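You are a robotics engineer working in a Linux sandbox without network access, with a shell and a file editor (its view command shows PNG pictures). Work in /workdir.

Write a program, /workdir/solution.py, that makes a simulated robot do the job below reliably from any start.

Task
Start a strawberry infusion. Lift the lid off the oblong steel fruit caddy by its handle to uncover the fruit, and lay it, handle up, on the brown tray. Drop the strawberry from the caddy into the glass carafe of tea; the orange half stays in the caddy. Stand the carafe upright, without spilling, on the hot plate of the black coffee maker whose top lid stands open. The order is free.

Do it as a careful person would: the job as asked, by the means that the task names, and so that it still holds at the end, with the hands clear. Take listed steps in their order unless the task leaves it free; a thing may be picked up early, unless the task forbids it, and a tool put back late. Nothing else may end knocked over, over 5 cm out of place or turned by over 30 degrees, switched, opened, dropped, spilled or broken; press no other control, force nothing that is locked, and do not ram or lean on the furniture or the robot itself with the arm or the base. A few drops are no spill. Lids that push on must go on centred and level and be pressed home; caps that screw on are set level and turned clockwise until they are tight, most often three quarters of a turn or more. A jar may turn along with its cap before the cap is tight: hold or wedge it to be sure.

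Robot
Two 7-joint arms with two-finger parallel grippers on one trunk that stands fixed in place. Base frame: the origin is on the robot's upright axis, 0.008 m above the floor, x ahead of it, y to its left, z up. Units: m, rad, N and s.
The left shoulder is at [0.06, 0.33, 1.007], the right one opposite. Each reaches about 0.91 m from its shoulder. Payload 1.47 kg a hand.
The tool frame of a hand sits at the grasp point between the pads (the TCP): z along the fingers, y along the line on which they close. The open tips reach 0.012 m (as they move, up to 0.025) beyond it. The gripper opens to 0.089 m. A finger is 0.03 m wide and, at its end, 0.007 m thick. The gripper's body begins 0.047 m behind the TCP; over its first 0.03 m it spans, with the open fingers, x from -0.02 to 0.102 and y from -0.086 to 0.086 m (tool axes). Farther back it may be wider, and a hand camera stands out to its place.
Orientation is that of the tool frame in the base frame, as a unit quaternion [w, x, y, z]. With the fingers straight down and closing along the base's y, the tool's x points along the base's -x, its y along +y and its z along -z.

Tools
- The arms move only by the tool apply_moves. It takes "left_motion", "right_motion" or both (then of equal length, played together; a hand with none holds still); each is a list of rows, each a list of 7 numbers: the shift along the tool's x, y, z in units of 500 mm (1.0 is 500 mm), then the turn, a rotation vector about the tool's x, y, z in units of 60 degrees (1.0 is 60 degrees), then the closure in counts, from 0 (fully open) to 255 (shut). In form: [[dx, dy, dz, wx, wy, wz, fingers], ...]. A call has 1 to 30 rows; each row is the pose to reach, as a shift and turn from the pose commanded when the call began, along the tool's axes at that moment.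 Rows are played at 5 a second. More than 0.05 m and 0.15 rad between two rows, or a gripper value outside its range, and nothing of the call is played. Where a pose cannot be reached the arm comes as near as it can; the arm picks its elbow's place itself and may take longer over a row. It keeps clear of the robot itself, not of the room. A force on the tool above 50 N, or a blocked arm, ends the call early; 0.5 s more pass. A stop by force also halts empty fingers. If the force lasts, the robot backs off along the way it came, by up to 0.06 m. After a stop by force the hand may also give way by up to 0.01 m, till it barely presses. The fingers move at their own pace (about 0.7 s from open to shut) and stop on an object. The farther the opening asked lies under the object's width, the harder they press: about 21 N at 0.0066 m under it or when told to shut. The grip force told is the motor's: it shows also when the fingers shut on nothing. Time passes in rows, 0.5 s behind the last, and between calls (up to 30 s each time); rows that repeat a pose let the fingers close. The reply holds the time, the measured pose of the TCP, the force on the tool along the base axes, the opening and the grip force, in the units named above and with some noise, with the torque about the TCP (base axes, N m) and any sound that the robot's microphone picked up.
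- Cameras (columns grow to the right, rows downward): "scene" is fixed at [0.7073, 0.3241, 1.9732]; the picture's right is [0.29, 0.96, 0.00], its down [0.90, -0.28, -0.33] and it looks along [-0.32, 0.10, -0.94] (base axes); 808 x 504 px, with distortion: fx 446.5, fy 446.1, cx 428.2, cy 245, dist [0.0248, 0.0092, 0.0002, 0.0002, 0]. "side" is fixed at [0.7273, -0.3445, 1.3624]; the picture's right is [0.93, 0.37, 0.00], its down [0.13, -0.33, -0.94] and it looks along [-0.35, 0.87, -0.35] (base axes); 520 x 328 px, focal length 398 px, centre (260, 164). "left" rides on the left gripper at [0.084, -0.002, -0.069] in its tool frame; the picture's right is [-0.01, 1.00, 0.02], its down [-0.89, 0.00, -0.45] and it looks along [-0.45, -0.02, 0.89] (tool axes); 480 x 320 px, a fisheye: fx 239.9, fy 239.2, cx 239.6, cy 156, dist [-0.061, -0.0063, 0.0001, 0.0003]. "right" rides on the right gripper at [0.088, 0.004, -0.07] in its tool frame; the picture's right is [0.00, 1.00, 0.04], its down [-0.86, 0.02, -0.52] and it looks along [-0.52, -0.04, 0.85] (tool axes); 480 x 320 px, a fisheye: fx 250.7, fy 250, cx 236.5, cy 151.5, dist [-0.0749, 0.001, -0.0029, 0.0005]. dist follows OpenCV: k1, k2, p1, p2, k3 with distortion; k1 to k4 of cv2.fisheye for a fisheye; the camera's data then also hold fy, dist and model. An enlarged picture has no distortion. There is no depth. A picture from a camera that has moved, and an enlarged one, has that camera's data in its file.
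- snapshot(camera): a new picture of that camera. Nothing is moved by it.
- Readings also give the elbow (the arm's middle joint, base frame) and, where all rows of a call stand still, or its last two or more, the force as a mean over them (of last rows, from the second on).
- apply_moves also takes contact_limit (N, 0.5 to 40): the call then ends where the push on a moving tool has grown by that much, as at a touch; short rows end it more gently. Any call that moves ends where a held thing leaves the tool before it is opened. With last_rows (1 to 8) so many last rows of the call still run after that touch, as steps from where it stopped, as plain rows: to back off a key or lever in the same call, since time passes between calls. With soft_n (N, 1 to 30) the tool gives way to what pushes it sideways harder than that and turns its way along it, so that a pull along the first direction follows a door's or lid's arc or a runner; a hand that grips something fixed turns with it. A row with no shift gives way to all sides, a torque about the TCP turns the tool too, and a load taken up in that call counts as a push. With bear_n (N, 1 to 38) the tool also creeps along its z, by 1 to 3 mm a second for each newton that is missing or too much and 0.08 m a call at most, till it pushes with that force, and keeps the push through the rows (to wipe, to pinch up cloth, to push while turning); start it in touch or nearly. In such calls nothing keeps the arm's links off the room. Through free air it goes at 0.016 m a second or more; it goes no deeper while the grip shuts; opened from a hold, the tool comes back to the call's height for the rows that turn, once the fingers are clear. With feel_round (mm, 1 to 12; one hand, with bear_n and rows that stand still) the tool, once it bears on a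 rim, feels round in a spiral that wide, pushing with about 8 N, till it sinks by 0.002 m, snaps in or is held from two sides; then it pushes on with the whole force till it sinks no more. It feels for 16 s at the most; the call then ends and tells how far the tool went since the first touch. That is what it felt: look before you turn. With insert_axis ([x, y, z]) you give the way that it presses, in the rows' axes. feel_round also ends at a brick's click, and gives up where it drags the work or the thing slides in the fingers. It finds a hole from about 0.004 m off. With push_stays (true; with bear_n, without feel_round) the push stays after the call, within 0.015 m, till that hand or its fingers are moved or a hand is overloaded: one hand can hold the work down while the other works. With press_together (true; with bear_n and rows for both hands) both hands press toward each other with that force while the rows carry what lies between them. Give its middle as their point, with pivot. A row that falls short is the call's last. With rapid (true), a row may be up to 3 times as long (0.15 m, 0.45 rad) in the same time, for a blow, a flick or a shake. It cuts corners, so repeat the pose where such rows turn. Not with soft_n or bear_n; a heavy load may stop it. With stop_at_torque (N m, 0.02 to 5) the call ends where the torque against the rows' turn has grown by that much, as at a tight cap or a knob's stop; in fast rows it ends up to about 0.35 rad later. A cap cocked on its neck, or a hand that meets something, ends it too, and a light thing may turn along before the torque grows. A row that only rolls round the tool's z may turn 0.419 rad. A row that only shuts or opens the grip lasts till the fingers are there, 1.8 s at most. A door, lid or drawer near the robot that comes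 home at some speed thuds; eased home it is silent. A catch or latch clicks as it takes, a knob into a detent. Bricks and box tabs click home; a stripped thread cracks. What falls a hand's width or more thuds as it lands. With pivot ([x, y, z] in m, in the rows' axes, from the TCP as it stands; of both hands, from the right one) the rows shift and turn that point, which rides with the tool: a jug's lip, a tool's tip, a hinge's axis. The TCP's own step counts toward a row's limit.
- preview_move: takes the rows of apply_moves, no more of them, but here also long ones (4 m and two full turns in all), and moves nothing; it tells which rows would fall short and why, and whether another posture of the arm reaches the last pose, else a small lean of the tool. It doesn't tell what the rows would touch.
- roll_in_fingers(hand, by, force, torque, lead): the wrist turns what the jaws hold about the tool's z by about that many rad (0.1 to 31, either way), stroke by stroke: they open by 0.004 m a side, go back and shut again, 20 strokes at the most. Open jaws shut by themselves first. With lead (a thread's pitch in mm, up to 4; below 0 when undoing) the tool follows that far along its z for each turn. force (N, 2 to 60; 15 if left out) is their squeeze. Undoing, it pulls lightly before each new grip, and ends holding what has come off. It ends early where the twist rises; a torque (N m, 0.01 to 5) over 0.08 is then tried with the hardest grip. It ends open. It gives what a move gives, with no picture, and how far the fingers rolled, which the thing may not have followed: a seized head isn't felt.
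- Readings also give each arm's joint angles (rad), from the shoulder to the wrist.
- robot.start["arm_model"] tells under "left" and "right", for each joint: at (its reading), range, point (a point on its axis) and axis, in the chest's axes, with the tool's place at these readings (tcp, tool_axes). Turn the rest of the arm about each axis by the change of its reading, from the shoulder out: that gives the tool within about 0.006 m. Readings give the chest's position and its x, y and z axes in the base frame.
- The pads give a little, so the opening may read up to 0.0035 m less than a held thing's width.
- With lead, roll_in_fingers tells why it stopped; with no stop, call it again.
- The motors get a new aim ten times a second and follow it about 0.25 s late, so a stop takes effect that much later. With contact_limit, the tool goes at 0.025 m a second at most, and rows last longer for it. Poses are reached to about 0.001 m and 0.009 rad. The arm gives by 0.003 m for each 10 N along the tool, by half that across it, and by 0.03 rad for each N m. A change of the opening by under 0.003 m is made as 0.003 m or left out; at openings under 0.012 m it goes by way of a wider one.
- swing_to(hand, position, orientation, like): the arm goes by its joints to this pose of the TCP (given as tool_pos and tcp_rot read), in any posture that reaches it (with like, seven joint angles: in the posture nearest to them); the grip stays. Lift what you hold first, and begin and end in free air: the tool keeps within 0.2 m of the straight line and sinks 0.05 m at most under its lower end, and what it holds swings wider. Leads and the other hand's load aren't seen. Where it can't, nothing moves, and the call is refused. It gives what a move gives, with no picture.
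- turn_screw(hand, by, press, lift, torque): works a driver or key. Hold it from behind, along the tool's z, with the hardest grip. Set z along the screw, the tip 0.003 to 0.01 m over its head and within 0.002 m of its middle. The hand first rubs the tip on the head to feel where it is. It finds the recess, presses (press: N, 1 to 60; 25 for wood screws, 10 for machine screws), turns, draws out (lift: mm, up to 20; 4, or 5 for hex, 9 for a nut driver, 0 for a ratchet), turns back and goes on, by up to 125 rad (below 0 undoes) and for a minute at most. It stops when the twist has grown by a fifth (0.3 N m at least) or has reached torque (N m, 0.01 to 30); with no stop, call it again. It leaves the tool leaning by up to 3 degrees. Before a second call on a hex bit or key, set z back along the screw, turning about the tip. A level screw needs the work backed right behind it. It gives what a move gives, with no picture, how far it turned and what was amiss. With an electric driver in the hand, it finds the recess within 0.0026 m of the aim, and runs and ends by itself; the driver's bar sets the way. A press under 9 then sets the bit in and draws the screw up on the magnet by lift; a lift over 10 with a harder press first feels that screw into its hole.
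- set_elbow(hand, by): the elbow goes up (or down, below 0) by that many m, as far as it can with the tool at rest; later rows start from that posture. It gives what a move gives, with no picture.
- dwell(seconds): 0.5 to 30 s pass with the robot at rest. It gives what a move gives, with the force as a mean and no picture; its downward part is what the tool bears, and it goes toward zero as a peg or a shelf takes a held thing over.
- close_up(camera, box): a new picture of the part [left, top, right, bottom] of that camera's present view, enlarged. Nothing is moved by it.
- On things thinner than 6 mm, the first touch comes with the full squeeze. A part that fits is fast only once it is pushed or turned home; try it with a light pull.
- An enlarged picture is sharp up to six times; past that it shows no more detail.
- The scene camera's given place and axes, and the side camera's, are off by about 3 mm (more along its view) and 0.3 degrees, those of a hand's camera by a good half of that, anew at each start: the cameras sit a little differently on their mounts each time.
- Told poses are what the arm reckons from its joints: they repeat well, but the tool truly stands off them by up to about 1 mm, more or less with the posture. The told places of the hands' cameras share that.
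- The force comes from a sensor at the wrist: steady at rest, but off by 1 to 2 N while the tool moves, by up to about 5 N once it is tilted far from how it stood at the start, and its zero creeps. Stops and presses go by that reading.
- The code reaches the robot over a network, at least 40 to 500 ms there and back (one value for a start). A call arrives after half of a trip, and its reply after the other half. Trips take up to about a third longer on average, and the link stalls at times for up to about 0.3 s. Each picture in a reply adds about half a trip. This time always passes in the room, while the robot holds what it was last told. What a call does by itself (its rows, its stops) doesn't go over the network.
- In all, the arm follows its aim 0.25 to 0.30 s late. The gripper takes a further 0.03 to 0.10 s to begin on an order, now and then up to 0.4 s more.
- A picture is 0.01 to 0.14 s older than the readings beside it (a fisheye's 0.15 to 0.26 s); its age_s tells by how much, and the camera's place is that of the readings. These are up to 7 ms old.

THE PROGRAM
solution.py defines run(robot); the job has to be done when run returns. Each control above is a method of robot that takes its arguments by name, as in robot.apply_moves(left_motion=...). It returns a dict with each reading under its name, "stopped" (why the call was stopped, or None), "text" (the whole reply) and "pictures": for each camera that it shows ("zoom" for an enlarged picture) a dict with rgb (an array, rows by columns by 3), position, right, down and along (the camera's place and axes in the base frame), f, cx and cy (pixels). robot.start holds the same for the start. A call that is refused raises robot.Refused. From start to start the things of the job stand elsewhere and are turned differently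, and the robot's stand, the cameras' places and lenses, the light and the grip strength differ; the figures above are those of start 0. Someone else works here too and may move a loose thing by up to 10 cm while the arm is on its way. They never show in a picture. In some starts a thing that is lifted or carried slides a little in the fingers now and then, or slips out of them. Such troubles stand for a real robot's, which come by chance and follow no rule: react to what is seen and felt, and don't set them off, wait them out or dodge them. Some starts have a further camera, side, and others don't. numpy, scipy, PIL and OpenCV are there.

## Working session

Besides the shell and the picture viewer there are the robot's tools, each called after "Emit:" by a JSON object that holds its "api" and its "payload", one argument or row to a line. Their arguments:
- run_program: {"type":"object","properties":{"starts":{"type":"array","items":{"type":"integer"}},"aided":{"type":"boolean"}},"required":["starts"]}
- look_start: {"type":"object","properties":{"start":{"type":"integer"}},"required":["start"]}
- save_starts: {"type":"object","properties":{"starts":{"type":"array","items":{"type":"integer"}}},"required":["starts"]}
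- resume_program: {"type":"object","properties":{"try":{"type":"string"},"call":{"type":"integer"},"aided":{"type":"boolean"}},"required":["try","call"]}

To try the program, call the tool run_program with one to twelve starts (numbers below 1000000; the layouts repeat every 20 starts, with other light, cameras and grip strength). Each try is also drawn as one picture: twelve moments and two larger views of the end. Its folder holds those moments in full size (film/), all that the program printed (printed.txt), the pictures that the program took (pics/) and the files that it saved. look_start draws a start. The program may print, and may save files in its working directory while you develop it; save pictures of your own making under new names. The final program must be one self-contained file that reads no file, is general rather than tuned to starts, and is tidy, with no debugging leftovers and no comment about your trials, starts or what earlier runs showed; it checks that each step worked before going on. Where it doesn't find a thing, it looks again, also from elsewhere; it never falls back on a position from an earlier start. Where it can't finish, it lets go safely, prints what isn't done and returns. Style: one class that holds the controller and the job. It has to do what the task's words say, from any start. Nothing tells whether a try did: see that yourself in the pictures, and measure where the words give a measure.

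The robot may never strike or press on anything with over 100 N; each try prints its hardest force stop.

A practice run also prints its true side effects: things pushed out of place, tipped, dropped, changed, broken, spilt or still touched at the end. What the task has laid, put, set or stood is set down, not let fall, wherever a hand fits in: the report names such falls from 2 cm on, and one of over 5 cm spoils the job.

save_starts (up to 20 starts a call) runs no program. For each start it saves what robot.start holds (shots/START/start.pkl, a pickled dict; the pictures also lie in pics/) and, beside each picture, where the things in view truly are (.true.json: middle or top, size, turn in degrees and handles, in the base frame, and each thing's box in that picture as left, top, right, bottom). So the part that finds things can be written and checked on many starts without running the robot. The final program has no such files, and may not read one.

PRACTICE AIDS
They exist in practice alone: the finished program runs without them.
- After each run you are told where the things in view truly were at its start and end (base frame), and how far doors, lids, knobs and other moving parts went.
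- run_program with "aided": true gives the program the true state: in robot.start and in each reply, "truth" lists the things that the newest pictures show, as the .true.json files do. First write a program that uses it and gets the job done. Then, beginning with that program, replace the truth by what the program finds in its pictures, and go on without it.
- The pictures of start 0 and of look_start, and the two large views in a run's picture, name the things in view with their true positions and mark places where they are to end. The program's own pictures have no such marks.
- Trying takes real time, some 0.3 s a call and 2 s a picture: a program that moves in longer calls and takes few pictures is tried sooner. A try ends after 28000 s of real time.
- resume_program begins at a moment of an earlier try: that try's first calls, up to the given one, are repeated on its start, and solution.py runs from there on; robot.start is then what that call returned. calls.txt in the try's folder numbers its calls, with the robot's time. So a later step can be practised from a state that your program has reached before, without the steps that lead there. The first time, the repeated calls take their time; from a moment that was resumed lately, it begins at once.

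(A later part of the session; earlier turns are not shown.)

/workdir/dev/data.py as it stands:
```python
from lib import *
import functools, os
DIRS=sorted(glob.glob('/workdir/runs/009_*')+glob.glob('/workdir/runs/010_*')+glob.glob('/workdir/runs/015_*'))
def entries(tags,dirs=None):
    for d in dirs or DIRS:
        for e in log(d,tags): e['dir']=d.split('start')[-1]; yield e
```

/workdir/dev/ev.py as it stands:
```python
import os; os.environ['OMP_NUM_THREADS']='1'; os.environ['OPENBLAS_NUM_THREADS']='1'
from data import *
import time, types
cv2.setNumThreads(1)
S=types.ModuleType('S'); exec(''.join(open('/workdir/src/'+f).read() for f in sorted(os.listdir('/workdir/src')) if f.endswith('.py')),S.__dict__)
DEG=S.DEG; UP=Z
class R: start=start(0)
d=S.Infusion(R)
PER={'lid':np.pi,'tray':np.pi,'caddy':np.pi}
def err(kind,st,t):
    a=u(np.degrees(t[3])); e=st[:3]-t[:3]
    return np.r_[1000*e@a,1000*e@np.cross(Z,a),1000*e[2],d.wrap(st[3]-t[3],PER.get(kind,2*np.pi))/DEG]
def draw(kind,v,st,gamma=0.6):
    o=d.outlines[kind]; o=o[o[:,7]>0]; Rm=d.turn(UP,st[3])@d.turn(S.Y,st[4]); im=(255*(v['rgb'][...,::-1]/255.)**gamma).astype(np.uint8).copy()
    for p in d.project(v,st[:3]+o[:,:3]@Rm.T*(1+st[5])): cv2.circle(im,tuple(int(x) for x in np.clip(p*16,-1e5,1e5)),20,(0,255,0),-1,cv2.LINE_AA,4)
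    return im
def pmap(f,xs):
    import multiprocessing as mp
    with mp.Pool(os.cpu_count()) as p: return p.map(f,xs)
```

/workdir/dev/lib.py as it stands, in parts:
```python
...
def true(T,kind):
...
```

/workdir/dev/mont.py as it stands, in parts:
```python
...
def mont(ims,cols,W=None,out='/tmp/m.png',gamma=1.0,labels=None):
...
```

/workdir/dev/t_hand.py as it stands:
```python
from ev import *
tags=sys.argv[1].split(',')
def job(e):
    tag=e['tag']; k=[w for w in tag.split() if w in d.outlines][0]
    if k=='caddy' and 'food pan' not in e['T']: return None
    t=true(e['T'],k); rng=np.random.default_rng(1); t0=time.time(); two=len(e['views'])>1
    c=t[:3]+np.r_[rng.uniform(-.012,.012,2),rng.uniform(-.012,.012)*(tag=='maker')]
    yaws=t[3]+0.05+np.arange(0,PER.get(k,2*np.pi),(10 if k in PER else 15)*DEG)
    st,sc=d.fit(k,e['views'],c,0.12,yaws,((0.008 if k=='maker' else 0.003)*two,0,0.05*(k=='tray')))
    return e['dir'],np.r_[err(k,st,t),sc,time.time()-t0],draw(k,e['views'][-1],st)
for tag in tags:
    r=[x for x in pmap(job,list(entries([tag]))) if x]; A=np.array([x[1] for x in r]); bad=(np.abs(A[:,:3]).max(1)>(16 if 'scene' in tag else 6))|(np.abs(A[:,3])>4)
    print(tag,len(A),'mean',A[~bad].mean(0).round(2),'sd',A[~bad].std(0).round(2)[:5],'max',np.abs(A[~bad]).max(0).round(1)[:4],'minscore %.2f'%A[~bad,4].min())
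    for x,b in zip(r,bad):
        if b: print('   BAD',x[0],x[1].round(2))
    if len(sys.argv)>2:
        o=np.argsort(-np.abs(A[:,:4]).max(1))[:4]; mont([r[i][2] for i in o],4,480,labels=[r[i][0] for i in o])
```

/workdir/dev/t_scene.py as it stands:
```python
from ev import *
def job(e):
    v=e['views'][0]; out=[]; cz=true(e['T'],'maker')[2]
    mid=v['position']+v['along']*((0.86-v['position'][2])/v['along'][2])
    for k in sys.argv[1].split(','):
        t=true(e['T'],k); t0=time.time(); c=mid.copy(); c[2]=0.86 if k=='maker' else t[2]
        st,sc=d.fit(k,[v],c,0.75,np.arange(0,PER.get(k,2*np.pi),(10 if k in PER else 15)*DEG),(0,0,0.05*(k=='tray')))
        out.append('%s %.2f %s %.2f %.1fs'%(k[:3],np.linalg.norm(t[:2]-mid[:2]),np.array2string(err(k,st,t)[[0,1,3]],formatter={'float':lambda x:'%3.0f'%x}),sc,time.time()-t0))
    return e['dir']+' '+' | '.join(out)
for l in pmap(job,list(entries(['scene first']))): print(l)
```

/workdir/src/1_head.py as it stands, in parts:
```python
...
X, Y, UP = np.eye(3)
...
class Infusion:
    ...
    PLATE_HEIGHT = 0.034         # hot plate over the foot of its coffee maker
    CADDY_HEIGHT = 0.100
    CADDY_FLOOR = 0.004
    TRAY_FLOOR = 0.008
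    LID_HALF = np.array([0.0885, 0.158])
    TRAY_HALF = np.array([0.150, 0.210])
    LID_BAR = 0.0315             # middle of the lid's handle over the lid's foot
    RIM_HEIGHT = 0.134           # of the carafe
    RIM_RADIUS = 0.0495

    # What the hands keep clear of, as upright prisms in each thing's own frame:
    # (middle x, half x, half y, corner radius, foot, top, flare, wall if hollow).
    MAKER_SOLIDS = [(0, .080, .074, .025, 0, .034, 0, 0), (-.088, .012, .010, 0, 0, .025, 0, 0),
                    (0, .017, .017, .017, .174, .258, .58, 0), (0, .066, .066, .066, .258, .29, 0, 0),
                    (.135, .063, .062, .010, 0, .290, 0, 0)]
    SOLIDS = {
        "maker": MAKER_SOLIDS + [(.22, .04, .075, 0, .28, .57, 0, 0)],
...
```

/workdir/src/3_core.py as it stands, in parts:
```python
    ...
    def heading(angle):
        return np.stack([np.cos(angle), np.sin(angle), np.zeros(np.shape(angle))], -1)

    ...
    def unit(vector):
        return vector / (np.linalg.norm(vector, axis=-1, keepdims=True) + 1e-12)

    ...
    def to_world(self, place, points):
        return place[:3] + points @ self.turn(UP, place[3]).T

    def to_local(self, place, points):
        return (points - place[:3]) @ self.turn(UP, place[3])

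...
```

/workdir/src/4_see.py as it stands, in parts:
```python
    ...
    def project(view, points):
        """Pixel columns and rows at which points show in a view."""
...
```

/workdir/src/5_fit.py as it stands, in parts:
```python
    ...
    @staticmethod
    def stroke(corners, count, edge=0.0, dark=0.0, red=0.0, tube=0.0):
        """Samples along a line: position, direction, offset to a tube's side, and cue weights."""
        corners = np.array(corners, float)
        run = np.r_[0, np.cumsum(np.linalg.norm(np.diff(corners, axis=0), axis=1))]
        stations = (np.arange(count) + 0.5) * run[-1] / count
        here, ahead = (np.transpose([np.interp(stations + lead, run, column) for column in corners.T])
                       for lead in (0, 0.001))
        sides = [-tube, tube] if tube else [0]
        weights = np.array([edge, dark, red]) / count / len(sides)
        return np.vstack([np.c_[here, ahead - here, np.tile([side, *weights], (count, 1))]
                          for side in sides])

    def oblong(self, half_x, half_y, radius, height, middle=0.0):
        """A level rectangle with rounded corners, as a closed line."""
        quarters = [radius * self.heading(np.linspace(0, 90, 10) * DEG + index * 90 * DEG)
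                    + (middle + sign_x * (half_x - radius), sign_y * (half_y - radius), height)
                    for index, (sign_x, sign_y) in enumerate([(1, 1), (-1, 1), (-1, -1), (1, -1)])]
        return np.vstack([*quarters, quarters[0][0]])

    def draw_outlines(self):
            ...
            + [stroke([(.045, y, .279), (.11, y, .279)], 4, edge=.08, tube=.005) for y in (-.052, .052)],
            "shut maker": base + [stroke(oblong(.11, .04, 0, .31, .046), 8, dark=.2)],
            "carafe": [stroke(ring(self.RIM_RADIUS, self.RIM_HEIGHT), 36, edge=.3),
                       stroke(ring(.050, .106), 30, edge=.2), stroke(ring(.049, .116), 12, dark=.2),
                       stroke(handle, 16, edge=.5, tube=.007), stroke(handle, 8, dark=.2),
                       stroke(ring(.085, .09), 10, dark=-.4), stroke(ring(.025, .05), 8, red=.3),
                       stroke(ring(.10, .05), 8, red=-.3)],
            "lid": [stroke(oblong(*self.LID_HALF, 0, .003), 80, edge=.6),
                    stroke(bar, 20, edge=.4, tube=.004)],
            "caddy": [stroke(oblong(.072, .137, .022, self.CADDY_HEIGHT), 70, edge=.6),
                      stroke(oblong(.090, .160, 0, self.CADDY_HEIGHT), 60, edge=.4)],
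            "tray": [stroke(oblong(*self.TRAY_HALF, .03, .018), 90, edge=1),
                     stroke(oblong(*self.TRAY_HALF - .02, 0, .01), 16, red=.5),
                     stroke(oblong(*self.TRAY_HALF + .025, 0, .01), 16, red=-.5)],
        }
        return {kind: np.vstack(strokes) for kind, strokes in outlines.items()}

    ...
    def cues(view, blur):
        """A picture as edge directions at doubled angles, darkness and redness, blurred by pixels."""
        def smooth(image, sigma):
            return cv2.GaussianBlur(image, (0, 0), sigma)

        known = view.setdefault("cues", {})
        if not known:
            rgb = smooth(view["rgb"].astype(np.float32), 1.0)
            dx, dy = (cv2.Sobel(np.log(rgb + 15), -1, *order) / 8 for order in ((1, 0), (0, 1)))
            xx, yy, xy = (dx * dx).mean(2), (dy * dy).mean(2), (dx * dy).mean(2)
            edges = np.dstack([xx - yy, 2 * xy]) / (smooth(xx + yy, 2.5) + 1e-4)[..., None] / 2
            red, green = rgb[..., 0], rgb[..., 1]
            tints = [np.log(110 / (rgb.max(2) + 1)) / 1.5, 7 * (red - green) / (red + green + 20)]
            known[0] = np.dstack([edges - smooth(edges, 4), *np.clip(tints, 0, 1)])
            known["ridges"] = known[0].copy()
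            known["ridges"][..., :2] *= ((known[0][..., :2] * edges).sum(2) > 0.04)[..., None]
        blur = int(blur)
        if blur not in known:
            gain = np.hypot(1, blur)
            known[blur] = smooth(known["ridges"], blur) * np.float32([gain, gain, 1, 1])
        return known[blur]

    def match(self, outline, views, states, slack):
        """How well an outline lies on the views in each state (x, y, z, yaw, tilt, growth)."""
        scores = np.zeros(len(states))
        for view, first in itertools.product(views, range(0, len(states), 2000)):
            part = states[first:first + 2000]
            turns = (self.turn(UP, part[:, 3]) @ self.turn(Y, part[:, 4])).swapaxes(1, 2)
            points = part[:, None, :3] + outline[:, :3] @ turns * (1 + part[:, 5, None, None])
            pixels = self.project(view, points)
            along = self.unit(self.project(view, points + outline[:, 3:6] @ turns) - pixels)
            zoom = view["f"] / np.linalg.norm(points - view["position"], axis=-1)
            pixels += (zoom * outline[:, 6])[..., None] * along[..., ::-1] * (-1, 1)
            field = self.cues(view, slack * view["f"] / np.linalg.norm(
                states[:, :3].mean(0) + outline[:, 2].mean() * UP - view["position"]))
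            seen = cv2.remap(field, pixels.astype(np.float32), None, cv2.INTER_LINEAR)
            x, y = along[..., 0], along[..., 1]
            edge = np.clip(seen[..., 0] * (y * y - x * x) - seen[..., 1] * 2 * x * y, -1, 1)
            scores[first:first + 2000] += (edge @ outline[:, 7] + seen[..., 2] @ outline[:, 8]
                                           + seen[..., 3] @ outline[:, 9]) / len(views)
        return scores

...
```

View /tmp/m.png

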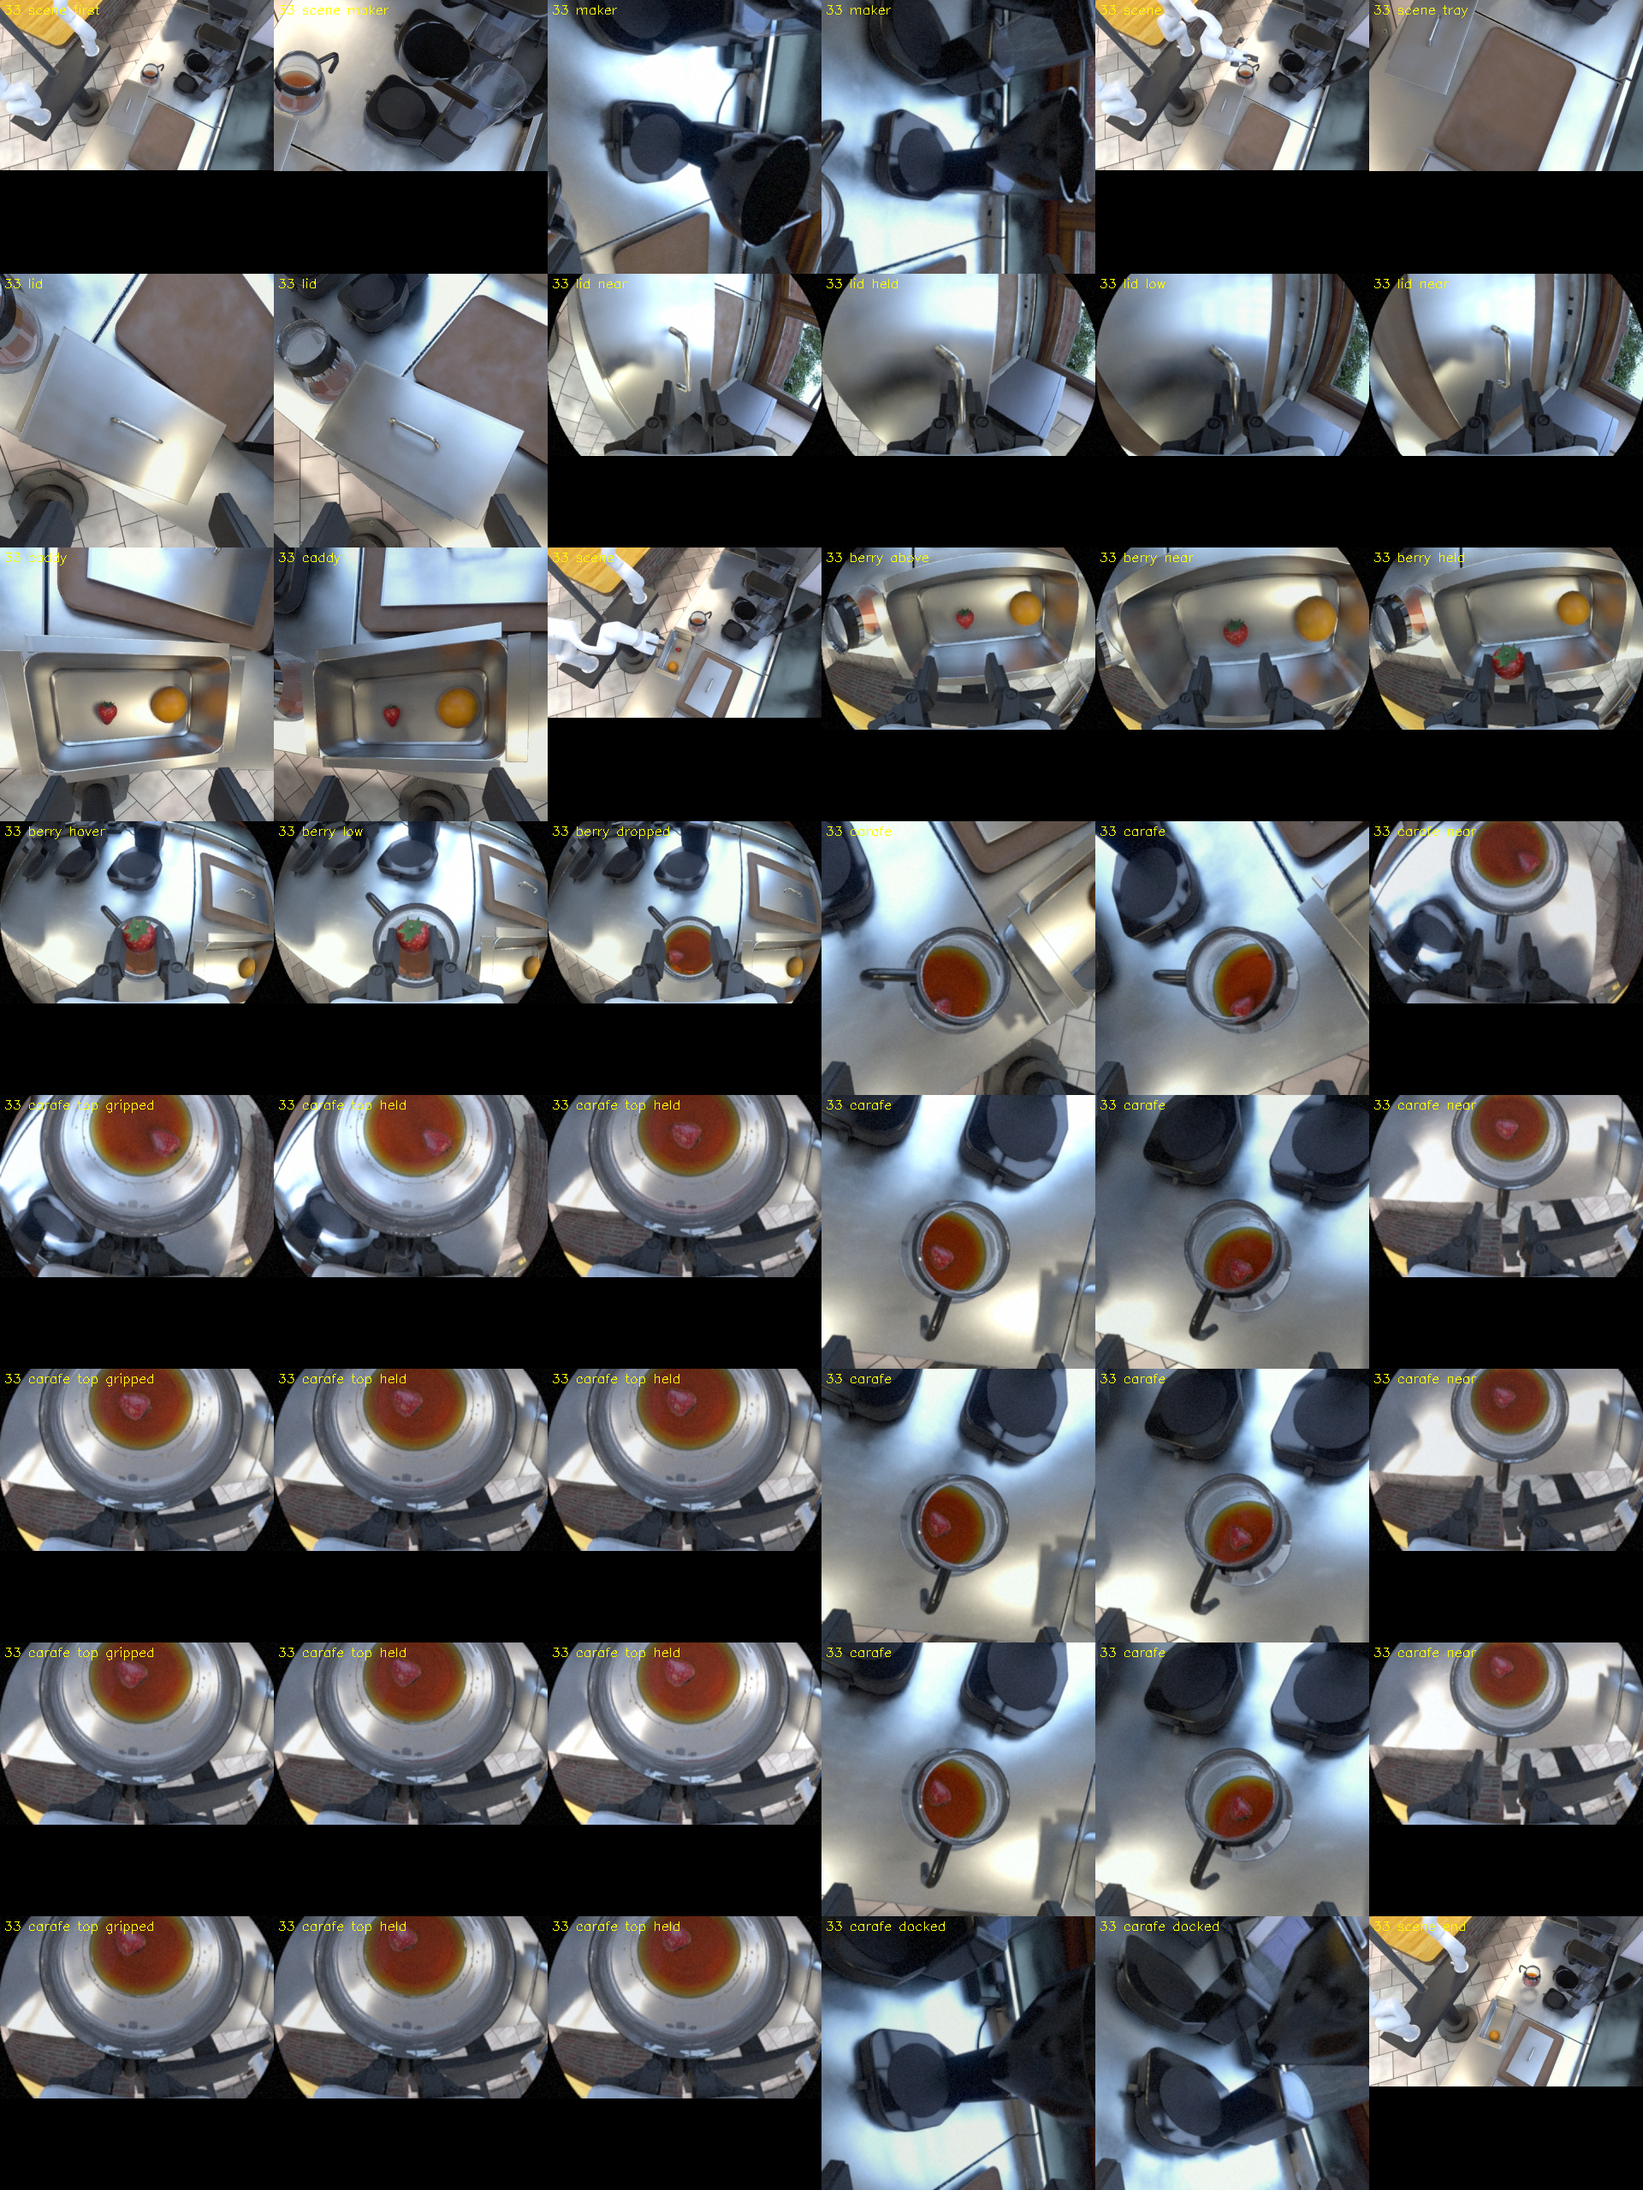

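```bash
cd /workdir/dev && cat > t_one.py <<'EOF'
from ev import *
# single views as change detector: local score at the truth vs best score elsewhere
def job(e):
    tag=e['tag']; k='carafe' if tag.startswith('berry') else tag.split()[0]
    t=true(e['T'],k)
    yaws=t[3]+0.05+np.arange(0,PER.get(k,2*np.pi),(10 if k in PER else 15)*DEG)
    st,sc=d.fit(k,e['views'],t[:3]+[.003,.003,0],0.13,yaws)
    s0,c0=d.fit(k,e['views'],t[:3]+[.001,.001,0],0,[t[3]])
    rng=np.random.default_rng(0); f=[]
    for a in rng.uniform(0,6.28,3): 
        s1,c1=d.fit(k,e['views'],t[:3]+rng.uniform(.04,.1)*d.heading(a),0,[t[3]]); f.append(c1 if np.linalg.norm(s1[:2]-t[:2])>.02 else 0)
    return e['dir'],np.r_[err(k,st,t),sc,err(k,s0,t),c0,max(f)]
for tag in sys.argv[1].split(','):
    r=pmap(job,list(entries([tag]))); A=np.array([x[1] for x in r]); bad=np.abs(A[:,:2]).max(1)>6
    print(tag,len(A),'global bad',bad.sum(),'local mean',A[:,5:9].mean(0).round(1),'sd',A[:,5:9].std(0).round(1),'max',np.abs(A[:,5:9]).max(0).round(1),'score',np.percentile(A[:,9],[0,10,50]).round(2),'false',np.percentile(A[:,10],[50,90,100]).round(2))
    for x,b in list(zip(r,bad)):
        if b: print('   BAD',x[0],x[1].round(2))
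EOF
time python3 t_one.py "lid near,carafe near,berry hover,berry low" 2>&1 | cut -c1-170 | head -50; grep -h "STOP" ../runs/015*/printed.txt ../runs/010*/printed.txt | sed 's/[0-9.]\+/N/g' | sort | uniq -c
```

```text
lid near 46 global bad 19 local mean [-0.  -2.3  0.  -0.1] sd [2.2 5.  0.  1. ] max [ 8.4 11.4  0.   2.6] score [0.16 0.18 0.23] false [0.17 0.22 0.29]
   BAD 0 [74.56  7.07  0.    0.03  0.28 -1.69 -0.55  0.   -0.69  0.22  0.28]
   BAD 18 [180.65 -62.39   0.   -14.53   0.19   0.99  -3.83   0.     2.1    0.17   0.18]
   BAD 18 [ 1.41 -6.9   0.   -0.34  0.25  1.38 -6.49  0.   -0.45  0.25  0.16]
   BAD 4 [ 1.83 -7.28  0.   -3.    0.18  1.91 -7.07  0.   -2.42  0.18  0.15]
   BAD 4 [ 0.3  -6.36  0.    0.02  0.22  0.28 -6.35  0.    0.01  0.22  0.19]
   BAD 21 [-89.03  58.23   0.    -1.84   0.22   0.88  -8.76   0.    -0.69   0.21   0.2 ]
   BAD 23 [140.02 -42.46  -0.    -3.01   0.19  -0.2  -11.42  -0.     0.48   0.2    0.13]
   BAD 23 [-1.85  8.08  0.   -0.08  0.26 -1.86  8.08  0.   -0.12  0.26  0.19]
   BAD 27 [ 8.41 -9.54  0.   -0.06  0.18  8.4  -9.53  0.   -0.08  0.18  0.08]
   BAD 28 [135.16 -37.56   0.    12.87   0.06  -1.81  -1.75   0.    -0.36   0.24   0.19]
   BAD 29 [0.93 7.56 0.   1.71 0.24 0.91 7.76 0.   1.73 0.23 0.13]
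   BAD 32 [ 3.45 -6.86  0.   -0.03  0.19  3.44 -6.9   0.   -0.04  0.19  0.18]
   BAD 32 [65.56  1.36 -0.    0.94  0.25 -2.09  0.51 -0.   -0.48  0.22  0.26]
   BAD 33 [120.39 -61.8    0.    -5.93   0.15   1.09  -3.32   0.     0.3    0.16   0.18]
   BAD 35 [169.04 -23.67   0.    -0.8    0.2   -1.14  -7.01   0.    -2.11   0.21   0.15]
   BAD 39 [-0.5  -8.48  0.    0.74  0.23 -0.5  -8.5   0.    0.76  0.23  0.11]
   BAD 39 [-0.89 -8.5  -0.   -1.21  0.24 -0.88 -8.44 -0.   -1.18  0.25  0.15]
   BAD 41 [61.59 -0.9  -0.    0.88  0.26 -1.35 -5.14 -0.   -1.08  0.22  0.1 ]
   BAD 49 [63.3   8.08 -0.    1.86  0.29  2.42  6.64 -0.   -0.61  0.27  0.29]
carafe near 72 global bad 16 local mean [-1.3  0.  -0.   0.3] sd [5.3 3.2 0.  1.8] max [20.4 13.8  0.   6.2] score [0.31 0.44 0.57] false [0.29 0.4  0.59]
   BAD 18 [-12.93  -5.43   0.     2.92   0.51 -13.    -5.39   0.     2.87   0.51   0.24]
   BAD 4 [-8.71  2.69  0.    0.12  0.66 -8.72  2.72  0.    0.1   0.66  0.25]
   BAD 4 [ -35.5   190.48   -0.   -124.33    0.27   -6.94   -0.92   -0.      1.06    0.39    0.37]
   BAD 21 [ 0.65  6.38  0.   -2.99  0.38  0.71  5.17  0.   -2.35  0.38  0.28]
   BAD 21 [-9.42 13.78  0.   -6.24  0.38 -9.28 13.75  0.   -6.23  0.38  0.3 ]
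   BAD 23 [-20.4   -7.68  -0.     4.65   0.46 -20.41  -7.69  -0.     4.65   0.46   0.31]
   BAD 26 [  44.76   38.42   -0.   -100.71    0.4     5.18    3.1    -0.     -1.93    0.31    0.32]
   BAD 27 [7.22 1.42 0.   1.62 0.57 7.05 1.43 0.   1.61 0.57 0.18]
   BAD 28 [ 7.66 -1.24  0.    1.37  0.62  7.64 -1.25  0.    1.37  0.62  0.42]
   BAD 30 [-15.19  -1.14   0.     3.63   0.48 -12.23  -1.34   0.     3.8    0.44   0.12]
   BAD 30 [-12.23   0.65   0.     2.66   0.41 -11.77   0.66   0.     2.65   0.39   0.17]
   BAD 31 [-8.75  0.99  0.   -0.97  0.56 -7.77  1.02  0.   -1.    0.56  0.29]
   BAD 32 [ 6.02 -2.95  0.    0.71  0.74  6.19 -4.36  0.    1.56  0.74  0.24]
   BAD 33 [ 7.46  0.77 -0.    0.07  0.8   7.47  0.77 -0.    0.11  0.8   0.4 ]
   BAD 33 [ 6.4   1.69 -0.   -0.94  0.77  6.4   1.73 -0.   -0.95  0.77  0.36]
   BAD 49 [  50.61  -27.05   -0.   -167.53    0.51   -0.19   -0.52   -0.      1.05    0.47    0.35]
berry hover 23 global bad 2 local mean [-1.3  0.2 -0.  -0.5] sd [2.  3.4 0.  4.7] max [ 5.4 11.2  0.  19.1] score [0.34 0.53 0.65] false [0.26 0.43 0.5 ]
   BAD 27 [-1.13  6.73  0.   -3.54  0.85 -1.15  6.62  0.   -3.43  0.85  0.12]
   BAD 32 [  0.03 -11.16   0.     7.02   0.64   0.02 -11.17   0.     7.01   0.64   0.01]
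berry low 23 global bad 1 local mean [ 0.2  0.7 -0.   1.6] sd [ 3.2  2.1  0.  10.3] max [ 8.8  4.1  0.  41.4] score [0.39 0.46 0.57] false [0.27 0.48 0.49]
   BAD 28 [ 6.77  1.67  0.   -5.38  0.53  6.63 -1.54  0.   -3.71  0.54  0.15]
     47   STOP stopped in row N (left hand): the force on the tool changed by as much as 
     25   STOP stopped in row N (left hand): the force on the tool changed by as much as w
      1   STOP stopped in row N (left hand): the held thing left the tool; the commanded 
      4   STOP stopped in row N (left hand): the held thing left the tool; the commanded p
      8   STOP stopped in row N (right hand): the force on the tool changed by as much as
      3   STOP stopped in row N (right hand): the force on the tool changed by as much as 
      2   STOP stopped in row N (right hand): the held thing left the tool; the commanded 
real	1m0.793s
user	1m46.360s
sys	0m4.310s
```

```bash
cd /workdir/dev && cat > t_col.py <<'EOF'
from ev import *
def feats(v):
    L=np.log(cv2.GaussianBlur(v['rgb'].astype(np.float32),(0,0),1.2)+8)
    a,b=L[...,0]-L[...,1],L[...,1]-L[...,2]
    m=(v['rgb'].max(2)>60)&(v['rgb'].max(2)<245)
    return np.dstack([a-np.median(a[m]),b-np.median(b[m])]),np.median(a[m]),np.median(b[m])
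def samp(v,F,c,r):
    P=c+r*np.random.default_rng(0).uniform(-.7,.7,(60,3))*[1,1,0]; uv=d.project(v,P).astype(np.float32)
    return np.median(cv2.remap(F,uv[None],None,cv2.INTER_LINEAR)[0],0)
O={}
for e in entries(['caddy','carafe','scene','berry dropped','berry hover']):
    for v in e['views']:
        F,a,b=feats(v); T=e['T']; tag=e['tag']; O.setdefault(tag+' cast',[]).append([a,b,0])
        def add(n,c,r): x=samp(v,F,np.array(c),r); O.setdefault(tag+' '+n,[]).append([*x,x[1]/x[0]])
        if tag in('caddy','scene') and 'strawberry' in T and 'orange half' in T and true(T,'lid')[2]<true(T,'maker')[2]+.05: add('berry',T['strawberry']['centre'],.01); add('orange',T['orange half']['centre'],.02)
        if tag in('carafe','berry dropped'): add('berry',np.array(T['strawberry']['centre'])+.01*Z,.006)
        if tag in('carafe','scene','berry dropped'): add('tea',true(T,'carafe')[:3]+.045*Z,.03)
        if tag=='scene': add('tray',d.to_world(true(T,'tray'),np.array([.12,0,.01])),.01)
for k in sorted(O):
    A=np.array(O[k]); print('%-22s'%k,len(A),*[np.percentile(A[:,i],[0,10,50,90,100]).round(2) for i in range(3)])
EOF
python3 t_col.py; grep -h "^berry dropped" ../runs/015*/printed.txt | cut -c1-150 | head -4; grep -h "^berry hover\|^berry low" ../runs/015*/printed.txt | awk '{print $(NF-1)}' | tr '\n' ' '
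```

```text
berry dropped berry    23 [-0.12  0.    0.68  1.02  1.19] [-0.18 -0.17 -0.03  0.08  0.16] [nan nan nan nan nan]
berry dropped cast     23 [-0.12 -0.09 -0.    0.04  0.08] [-0.25 -0.18 -0.07  0.01  0.03] [0. 0. 0. 0. 0.]
berry dropped tea      23 [0.   0.04 1.08 1.22 1.32] [-0.07 -0.    0.19  0.71  1.13] [nan nan nan nan nan]
berry hover cast       23 [-0.11 -0.09 -0.01  0.04  0.1 ] [-0.24 -0.17 -0.08  0.01  0.03] [0. 0. 0. 0. 0.]
caddy berry            46 [0.86 1.   1.17 1.35 1.51] [-0.3  -0.24 -0.03  0.26  0.43] [-0.22 -0.2  -0.02  0.21  0.41]
caddy cast             46 [-0.02 -0.01  0.03  0.09  0.09] [-0.14 -0.07 -0.    0.04  0.08] [0. 0. 0. 0. 0.]
caddy orange           46 [0.4  0.41 0.49 0.54 0.6 ] [0.53 0.61 0.74 1.   1.21] [0.89 1.21 1.59 2.07 2.4 ]
carafe berry           124 [-0.08  0.19  0.92  1.19  1.29] [-0.37 -0.2  -0.    0.2   0.43] [nan nan nan nan nan]
carafe cast            124 [-0.11 -0.08 -0.03  0.03  0.06] [-0.26 -0.17 -0.07 -0.    0.03] [0. 0. 0. 0. 0.]
carafe tea             124 [0.57 0.62 1.16 1.33 1.47] [0.05 0.18 0.44 0.81 1.11] [0.04 0.15 0.45 0.72 0.9 ]
scene berry            23 [0.82 0.85 1.07 1.25 1.32] [-0.31 -0.2  -0.01  0.19  0.27] [-0.25 -0.19 -0.01  0.19  0.34]
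scene cast             46 [-0.1  -0.04 -0.    0.03  0.16] [-0.16 -0.14 -0.06  0.02  0.04] [0. 0. 0. 0. 0.]
scene orange           23 [0.11 0.43 0.5  0.58 0.65] [0.06 0.52 0.77 1.   1.25] [0.53 0.98 1.53 2.06 2.42]
scene tea              46 [-0.14 -0.05  0.21  0.62  0.72] [-0.19 -0.08  0.05  0.34  0.4 ] [-2.74 -0.63  0.29  0.75  4.72]
scene tray             46 [0.09 0.13 0.16 0.21 0.23] [-0.04 -0.02  0.02  0.08  0.1 ] [-0.34 -0.12  0.14  0.43  0.52]
berry dropped inhand [-76.  -5. 185.] Tq [ 0.01 -0.02 -0.01] tilt 0 z [ 4. 33.] F 0.0 0.0 0.046
berry dropped inhand [-161.  -31.  115.] Tq [ 0.1   0.06 -0.04] tilt 152 z [-9. 41.] F -0.5 0.1 0.0464
berry dropped inhand [-68.  62. 205.] Tq [-0.02 -0.05  0.01] tilt 105 z [-6. 40.] F 0.2 0.2 0.0464
berry dropped inhand [-87.  26. 184.] Tq [-0.04  0.    0.01] tilt 31 z [-2. 41.] F 0.4 0.0 0.0456
4.0 4.0 6.2 5.7 0.0 0.0 6.0 6.2 2.4 2.8 5.2 5.3 4.1 3.5 3.4 4.0 4.8 5.0 4.4 3.7 /workdir/dev/t_col.py:14: RuntimeWarning: invalid value encountered in scalar divide
  def add(n,c,r): x=samp(v,F,np.array(c),r); O.setdefault(tag+' '+n,[]).append([*x,x[1]/x[0]])
```

```bash
cd /workdir/dev && cat > /tmp/v.py <<'EOF'
import sys; sys.path.insert(0,'/workdir/dev')
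from ev import *
ims=[];lab=[]
for dr,tag,i in [('009_start0','lid near',0),('010_start23','lid near',0),('010_start27','lid near',0),('010_start23','carafe near',-1),('010_start21','carafe near',-1),('015_start33','carafe near',1),('015_start32','berry hover',0),('010_start28','berry low',0),('010_start30','carafe near',-2)]:
    e=log('/workdir/runs/'+dr,[tag])[i]; k='lid' if 'lid' in tag else 'carafe'
    ims.append(draw(k,e['views'][0],np.r_[true(e['T'],k),0,0])); lab.append(dr[-2:]+tag)
mont(ims,3,440,labels=lab)
EOF
python3 /tmp/v.py
```

```text
(no output)
```

View /tmp/m.png

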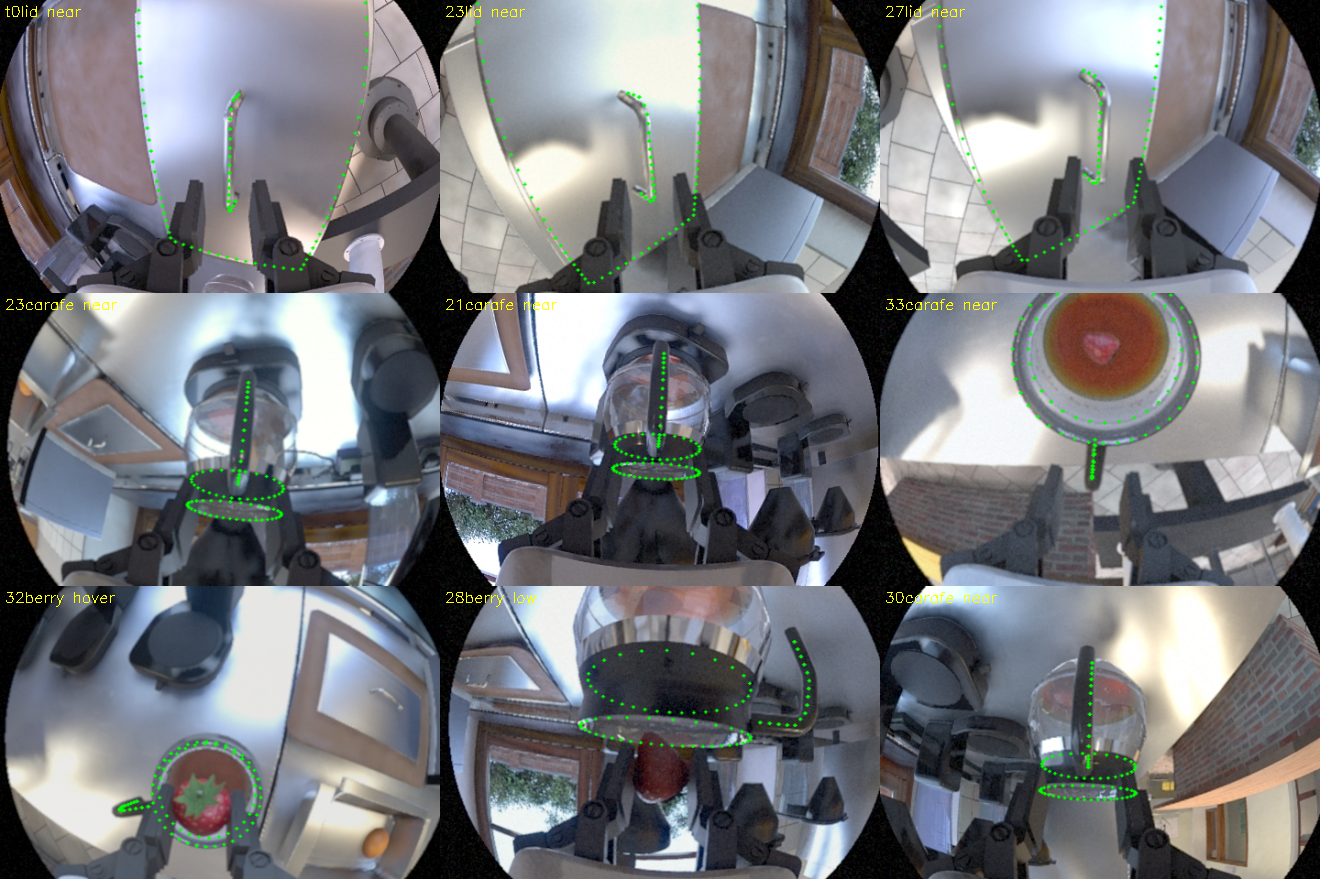

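```bash
cd /workdir && python3 - <<'EOF'
p='src/5_fit.py'; s=open(p).read()
s=s.replace("def stroke(corners, count, edge=0.0, dark=0.0, red=0.0, tube=0.0):","def stroke(corners, count, edge=0.0, dark=0.0, red=0.0, busy=0.0, tube=0.0):")
s=s.replace("np.array([edge, dark, red])","np.array([edge, dark, red, busy])")
s=s.replace("""                    stroke(bar, 20, edge=.4, tube=.004)],""","""                    stroke(bar, 20, edge=.4, tube=.004), stroke(bar, 15, busy=.5),
                    stroke(oblong(.045, .085, .03, .006), 20, busy=-.5)],""")
s=s.replace("""            tints = [np.log(110 / (rgb.max(2) + 1)) / 1.5, 7 * (red - green) / (red + green + 20)]
""","""            tints = [np.log(110 / (rgb.max(2) + 1)) / 1.5, 7 * (red - green) / (red + green + 20),
                     1 - 1 / (1 + smooth(xx + yy, 1.0) / 6e-4)]
""")
s=s.replace("np.float32([gain, gain, 1, 1])","np.float32([gain, gain, 1, 1, 1])")
s=s.replace("""            scores[first:first + 2000] += (edge @ outline[:, 7] + seen[..., 2] @ outline[:, 8]
                                           + seen[..., 3] @ outline[:, 9]) / len(views)
        return scores""","""            scores[first:first + 2000] += edge @ outline[:, 7] + np.tensordot(seen[..., 2:], outline[:, 8:])
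        return scores / len(views)""")
open(p,'w').write(s)
EOF
cd dev; python3 -c "import cv2; print(cv2.__version__)"; python3 t_one.py "lid near" 2>&1 | cut -c1-170 | awk 'NR==1 || /\[ *-?[0-9][0-9]+\.[0-9]* / || /Error/' ; python3 t_hand.py lid; python3 t_scene.py lid | awk '{printf "%s %s%s%s%s%s%s %s; ", $1,$4,$5,$6,$7,$8,"",$(NF-1)}'
```

```text
4.12.0
lid near 46 global bad 2 local mean [ 0.2 -1.1  0.   0. ] sd [2.1 2.8 0.  1. ] max [5.3 7.2 0.  2.6] score [0.45 0.48 0.55] false [0.35 0.46 0.5 ]
lid 23 mean [-0.59  0.01  1.27  0.1   0.78  0.85] sd [0.98 1.44 1.87 0.35 0.05] max [2.4 3.8 5.  0.9] minscore 0.67
0 [710]0.77 0.77; 18 [30-0]0.81 0.81; 4 [43-1]0.94 0.94; 21 [12-0]0.89 0.89; 22 [-13-30]0.801.6s 0.80; 23 [3-4-0]0.92 0.92; 25 [-5-5-0]0.77 0.77; 26 [0-21]0.77 0.77; 27 [6-8-0]0.82 0.82; 28 [050]0.73 0.73; 29 [6120]0.82 0.82; 30 [1-60]0.82 0.82; 31 [5-6-0]0.89 0.89; 32 [180]0.80 0.80; 33 [3-11]0.81 0.81; 34 [231]0.76 0.76; 35 [-13-0]0.84 0.84; 36 [-24-1]0.88 0.88; 37 [-100]0.82 0.82; 39 [3-10]0.84 0.84; 41 [-1-0-1]0.87 0.87; 43 [420]0.87 0.87; 49 [270]0.72 0.72; 
```

```bash
cd /workdir/dev && cat > t_false.py <<'EOF'
from ev import *
def blank(v,k,t):
    o=d.outlines[k]; P=d.project(v,d.to_world(t,o[o[:,7]>0,:3]*[1.15,1.15,1])); im=v['rgb'].copy(); m=np.zeros(im.shape[:2],np.float32)
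    cv2.fillConvexPoly(m,cv2.convexHull(P.astype(np.int32)),1); m=cv2.GaussianBlur(cv2.dilate(m,np.ones((15,15))),(0,0),4)[...,None]
    return {**{q:x for q,x in v.items() if q!='cues'},'rgb':(im*(1-m)+m*np.median(im,(0,1))).astype(np.uint8)}
def job(e):
    out={}
    if e['tag']=='scene first':
        v=e['views'][0]; mid=v['position']+v['along']*((0.86-v['position'][2])/v['along'][2])
        for k in ('maker','lid','tray','carafe'):
            t=true(e['T'],k); c=mid.copy(); c[2]=t[2]
            out['scene '+k]=d.fit(k,[blank(v,k,t)],c,0.6,np.arange(0,PER.get(k,2*np.pi),(10 if k in PER else 15)*DEG))[1]
        m=true(e['T'],'maker'); r=[]
        for side in (1,-1):
            st,sc=d.fit('shut maker',[v],d.to_world(m,np.array([0,side*.24,0])),0.09,m[3]+np.array([-.2,0,.2])); r+=[*1000*d.to_local(m,st[:3])[:2],(st[3]-m[3])/DEG,100*sc]
        out['shut']=r
    else:
        k=e['tag']; t=true(e['T'],k)
        out[k]=d.fit(k,[blank(v,k,t) for v in e['views']],t[:3],0.13,np.arange(0,PER.get(k,2*np.pi),(10 if k in PER else 15)*DEG),(.003,0,0))[1]
    return out
E=[];seen=set()
for e in entries(['scene first','lid','carafe','caddy','maker']):
    if (e['dir'],e['tag']) not in seen: seen.add((e['dir'],e['tag'])); E.append(e)
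O={}
for o in pmap(job,E):
    for k in o: O.setdefault(k,[]).append(o[k])
for k in O:
    if k=='shut': print(np.percentile(O[k],[0,10,50,90,100],axis=0).round())
    else: print(k,np.percentile(O[k],[0,50,90,100]).round(2))
EOF
time python3 t_false.py; python3 t_hand.py "caddy,carafe docked" | grep -v "BAD 3[2-9]\|BAD 4[1-9]"
```

```text
scene maker [0.48 0.64 0.72 0.81]
scene lid [0.56 0.64 0.7  0.74]
scene tray [0.34 0.41 0.47 0.51]
scene carafe [0.37 0.42 0.45 0.48]
[[ -54.  211.   -3.   44.  -75. -272.  -36.   10.]
 [ -49.  219.    0.   49.  -61. -268.    2.   12.]
 [ -46.  224.    3.   58.  -27. -160.   10.   17.]
 [ -41.  234.    5.   63.   15.  -13.   48.   46.]
 [ -36.  239.    7.   66.   71.    9.   69.   49.]]
maker [0.26 0.3  0.35 0.4 ]
lid [0.27 0.36 0.43 0.49]
caddy [0.04 0.08 0.1  0.12]
carafe [0.16 0.26 0.31 0.34]
caddy 23 mean [ 0.17  0.1   0.27 -0.27  0.53  0.8 ] sd [1.17 1.72 1.7  0.3  0.02] max [2.6 3.2 4.  0.9] minscore 0.49
carafe docked 22 mean [ 0.64 -0.23 -1.1   0.05  0.56  0.98] sd [0.99 1.1  1.09 1.26 0.04] max [3.  1.7 2.4 3.2] minscore 0.50
   BAD 0 [-3.09  6.1   1.27 -3.54  0.56  0.99]
   BAD 31 [-19.51   5.11 -10.43 149.52   0.35   1.02]
real	2m1.246s
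user	3m30.580s
sys	0m2.964s
```

```bash
cd /workdir && cat > src/5b_fruit.py <<'EOF'
    # ------------------------------------------------------------------ finding fruit

    def tints(self, view, centre, reach):
        """A level millimetre grid round a point, and how red and how yellow it shows in a view."""
        logs = np.log(cv2.GaussianBlur(view["rgb"].astype(np.float32), (0, 0), 1.0) + 8)
        tints = -np.diff(logs, axis=2)
        tints -= np.median(tints[logs[..., 1] >= np.percentile(logs[..., 1], 35)], 0)
        steps = np.arange(-reach, reach, 0.001)
        grid = centre[:3] + np.concatenate(np.meshgrid(steps, steps, 0), -1)
        seen = cv2.remap(tints, self.project(view, grid).astype(np.float32), None, cv2.INTER_LINEAR)
        return grid, seen[..., 0], seen[..., 1]

    @staticmethod
    def blob(grid, mask, radius):
        """The point at which a mask is most like a lone disc, and how like it is (up to 1)."""
        steps = np.arange(-round(1800 * radius), round(1800 * radius) + 1) / 1000
        distance = np.hypot(*np.meshgrid(steps, steps)) / radius
        disc, surround = distance < 1, (distance > 1.3) & (distance < 1.8)
        likeness = cv2.filter2D(mask.astype(np.float32), -1, disc / disc.sum() - surround / surround.sum())
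        return grid.reshape(-1, 3)[likeness.argmax()], likeness.max()

    def fit_strawberry(self, views, foot, reach):
        """Place, with the yaw toward its leaves, and score of the strawberry outside the carafe."""
        flesh = leaves = 0
        for view in views:
            grid, red, yellow = self.tints(view, foot[:3] + self.BERRY[2] * UP, reach)
            to_tea = self.places["carafe"][:3] + 0.04 * UP - view["position"]
            clear = np.linalg.norm(np.cross(self.unit(grid - view["position"]), to_tea), axis=-1) > 0.065
            flesh += clear * (red - 0.7 * np.maximum(yellow, 0) > 0.5) / len(views)
            leaves += (yellow - red > 0.3) * (red < 0)
        middle, score = self.blob(grid, flesh, self.BERRY[2])
        near = np.linalg.norm(grid - middle, axis=-1) < 1.3 * self.BERRY[0]
        body = grid[near & (flesh >= 0.5)][:, :2] - middle[:2]
        if len(body) < 50:
            return np.r_[foot[:3], 0, 0], 0.0
        hull = cv2.moments(cv2.convexHull(np.float32(1000 * body)))
        middle = middle + np.array([hull["m10"], hull["m01"], 0]) / max(hull["m00"], 1) / 1000
        stalk = (grid - middle)[near].T @ leaves[near]
        return np.r_[middle[:2], foot[2], np.arctan2(stalk[1], stalk[0]), 0], score

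    def fit_orange(self, views, foot, reach):
        peel = 0
        for view in views:
            grid, red, yellow = self.tints(view, foot[:3] + 0.015 * UP, reach)
            peel += (red > 0.25) * (yellow > np.maximum(0.35, 0.7 * red)) / len(views)
        middle, score = self.blob(grid, peel, 0.034)
        return np.r_[middle[:2], foot[2], 0, 0], score

    def strawberry_in_tea(self, view):
        """How clearly a view shows a spot in the tea that is pinker than the tea (up to 1)."""
        middle = self.places["carafe"][:3] + 0.035 * UP
        grid, red, yellow = self.tints(view, middle, 0.08)
        tea = (np.linalg.norm(grid - middle, axis=-1) < 0.06) & (red > 0.5)
        if not tea.any():
            return 0.0
        return self.blob(grid, tea & (yellow < np.median(yellow[tea]) - 0.25), 0.010)[1]

EOF
sed -i 's/^    RIM_RADIUS = 0.0495/    RIM_RADIUS = 0.0495\n    BERRY = np.array([0.0195, 0.017, 0.0145])    # half the strawberry'"'"'s length, width and height/' src/1_head.py
cd dev; cat > t_berry.py <<'EOF'
from ev import *
def job(e):
    T=e['T']; tag=e['tag']; out={}
    if 'coffee carafe' not in T: return out
    d.places['carafe']=c=true(T,'carafe'); cz=true(T,'maker')[2]
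    b=true(T,'strawberry') if 'strawberry' in T else None; inside=b is not None and np.linalg.norm(b[:2]-c[:2])<.06
    if tag in('carafe','berry dropped'):
        out['tea %s %s'%(tag,inside)]=[max(d.strawberry_in_tea(v) for v in e['views'])]
    if tag.startswith('scene'):
        v=e['views'][0]; mid=v['position']+v['along']*((cz-v['position'][2])/v['along'][2]); p,sc=d.fit_strawberry([v],mid,.7)
        if b is None or inside: out['scene none']=[sc]
        else: out['scene']=[*err('s',p,b),sc]
    if tag in('caddy','berry above','berry near'):
        p,sc=d.fit_strawberry(e['views'],np.r_[true(T,'caddy')[:2],cz+.004],.2); out[tag]=[*err('s',p,b),sc]
    if tag=='caddy':
        p,sc=d.fit_orange(e['views'],np.r_[true(T,'caddy')[:2],cz+.004],.2); out['orange']=[*err('s',p,true(T,'orange'))[:3],sc]
    return out
O={}
for o in pmap(job,list(entries(['scene first','scene','scene end','caddy','berry above','berry near','carafe','berry dropped']))):
    for k in o: O.setdefault(k,[]).append(o[k])
for k in sorted(O):
    A=np.array(O[k]); print(k,len(A),'score',np.percentile(A[:,-1],[0,10,25,50,90,100]).round(2),*(['mean',A.mean(0)[:-1].round(1),'sd',A.std(0)[:-1].round(1),'max',abs(A).max(0)[:-1].round(1)] if A.shape[1]>1 else []))
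EOF
time python3 t_berry.py
```

```text
berry above 23 score [0.84 0.86 0.88 0.91 0.96 0.97] mean [ 2.3 -0.5 -0.1 -5.1] sd [ 1.2  1.5  0.3 20.1] max [ 4.7  3.3  1.  59. ]
berry near 23 score [0.   0.77 0.82 0.86 0.95 1.  ] mean [ 4.1 -3.3 -0.1 -5. ] sd [ 4.6 13.1  0.3 20.2] max [23.2 64.4  1.  59. ]
caddy 23 score [0.89 0.93 0.94 0.94 0.95 0.96] mean [ 1.7 -0.9 -0.1  6.9] sd [1.3 1.5 0.3 2.3] max [ 3.8  3.9  1.  12.8]
orange 23 score [0.79 0.89 0.9  0.93 0.95 0.97] mean [-0.4  1.3 -0.1] sd [1.3 1.4 0.3] max [3.  3.6 1. ]
scene 27 score [0.74 0.91 0.94 0.97 0.98 0.98] mean [  2.4   1.5  -3.7 -18.9] sd [ 3.4  4.5  1.9 31.9] max [ 8.6 10.1  6.  78. ]
scene none 64 score [0.   0.   0.   0.   0.   0.67]
tea berry dropped False 4 score [0. 0. 0. 0. 0. 0.]
tea berry dropped True 19 score [0.   0.   0.17 0.56 0.65 0.75]
tea carafe False 10 score [0.   0.   0.   0.   0.01 0.09]
tea carafe True 52 score [0.53 0.6  0.62 0.66 0.81 0.86]
real	0m27.325s
user	0m39.457s
sys	0m6.044s
```

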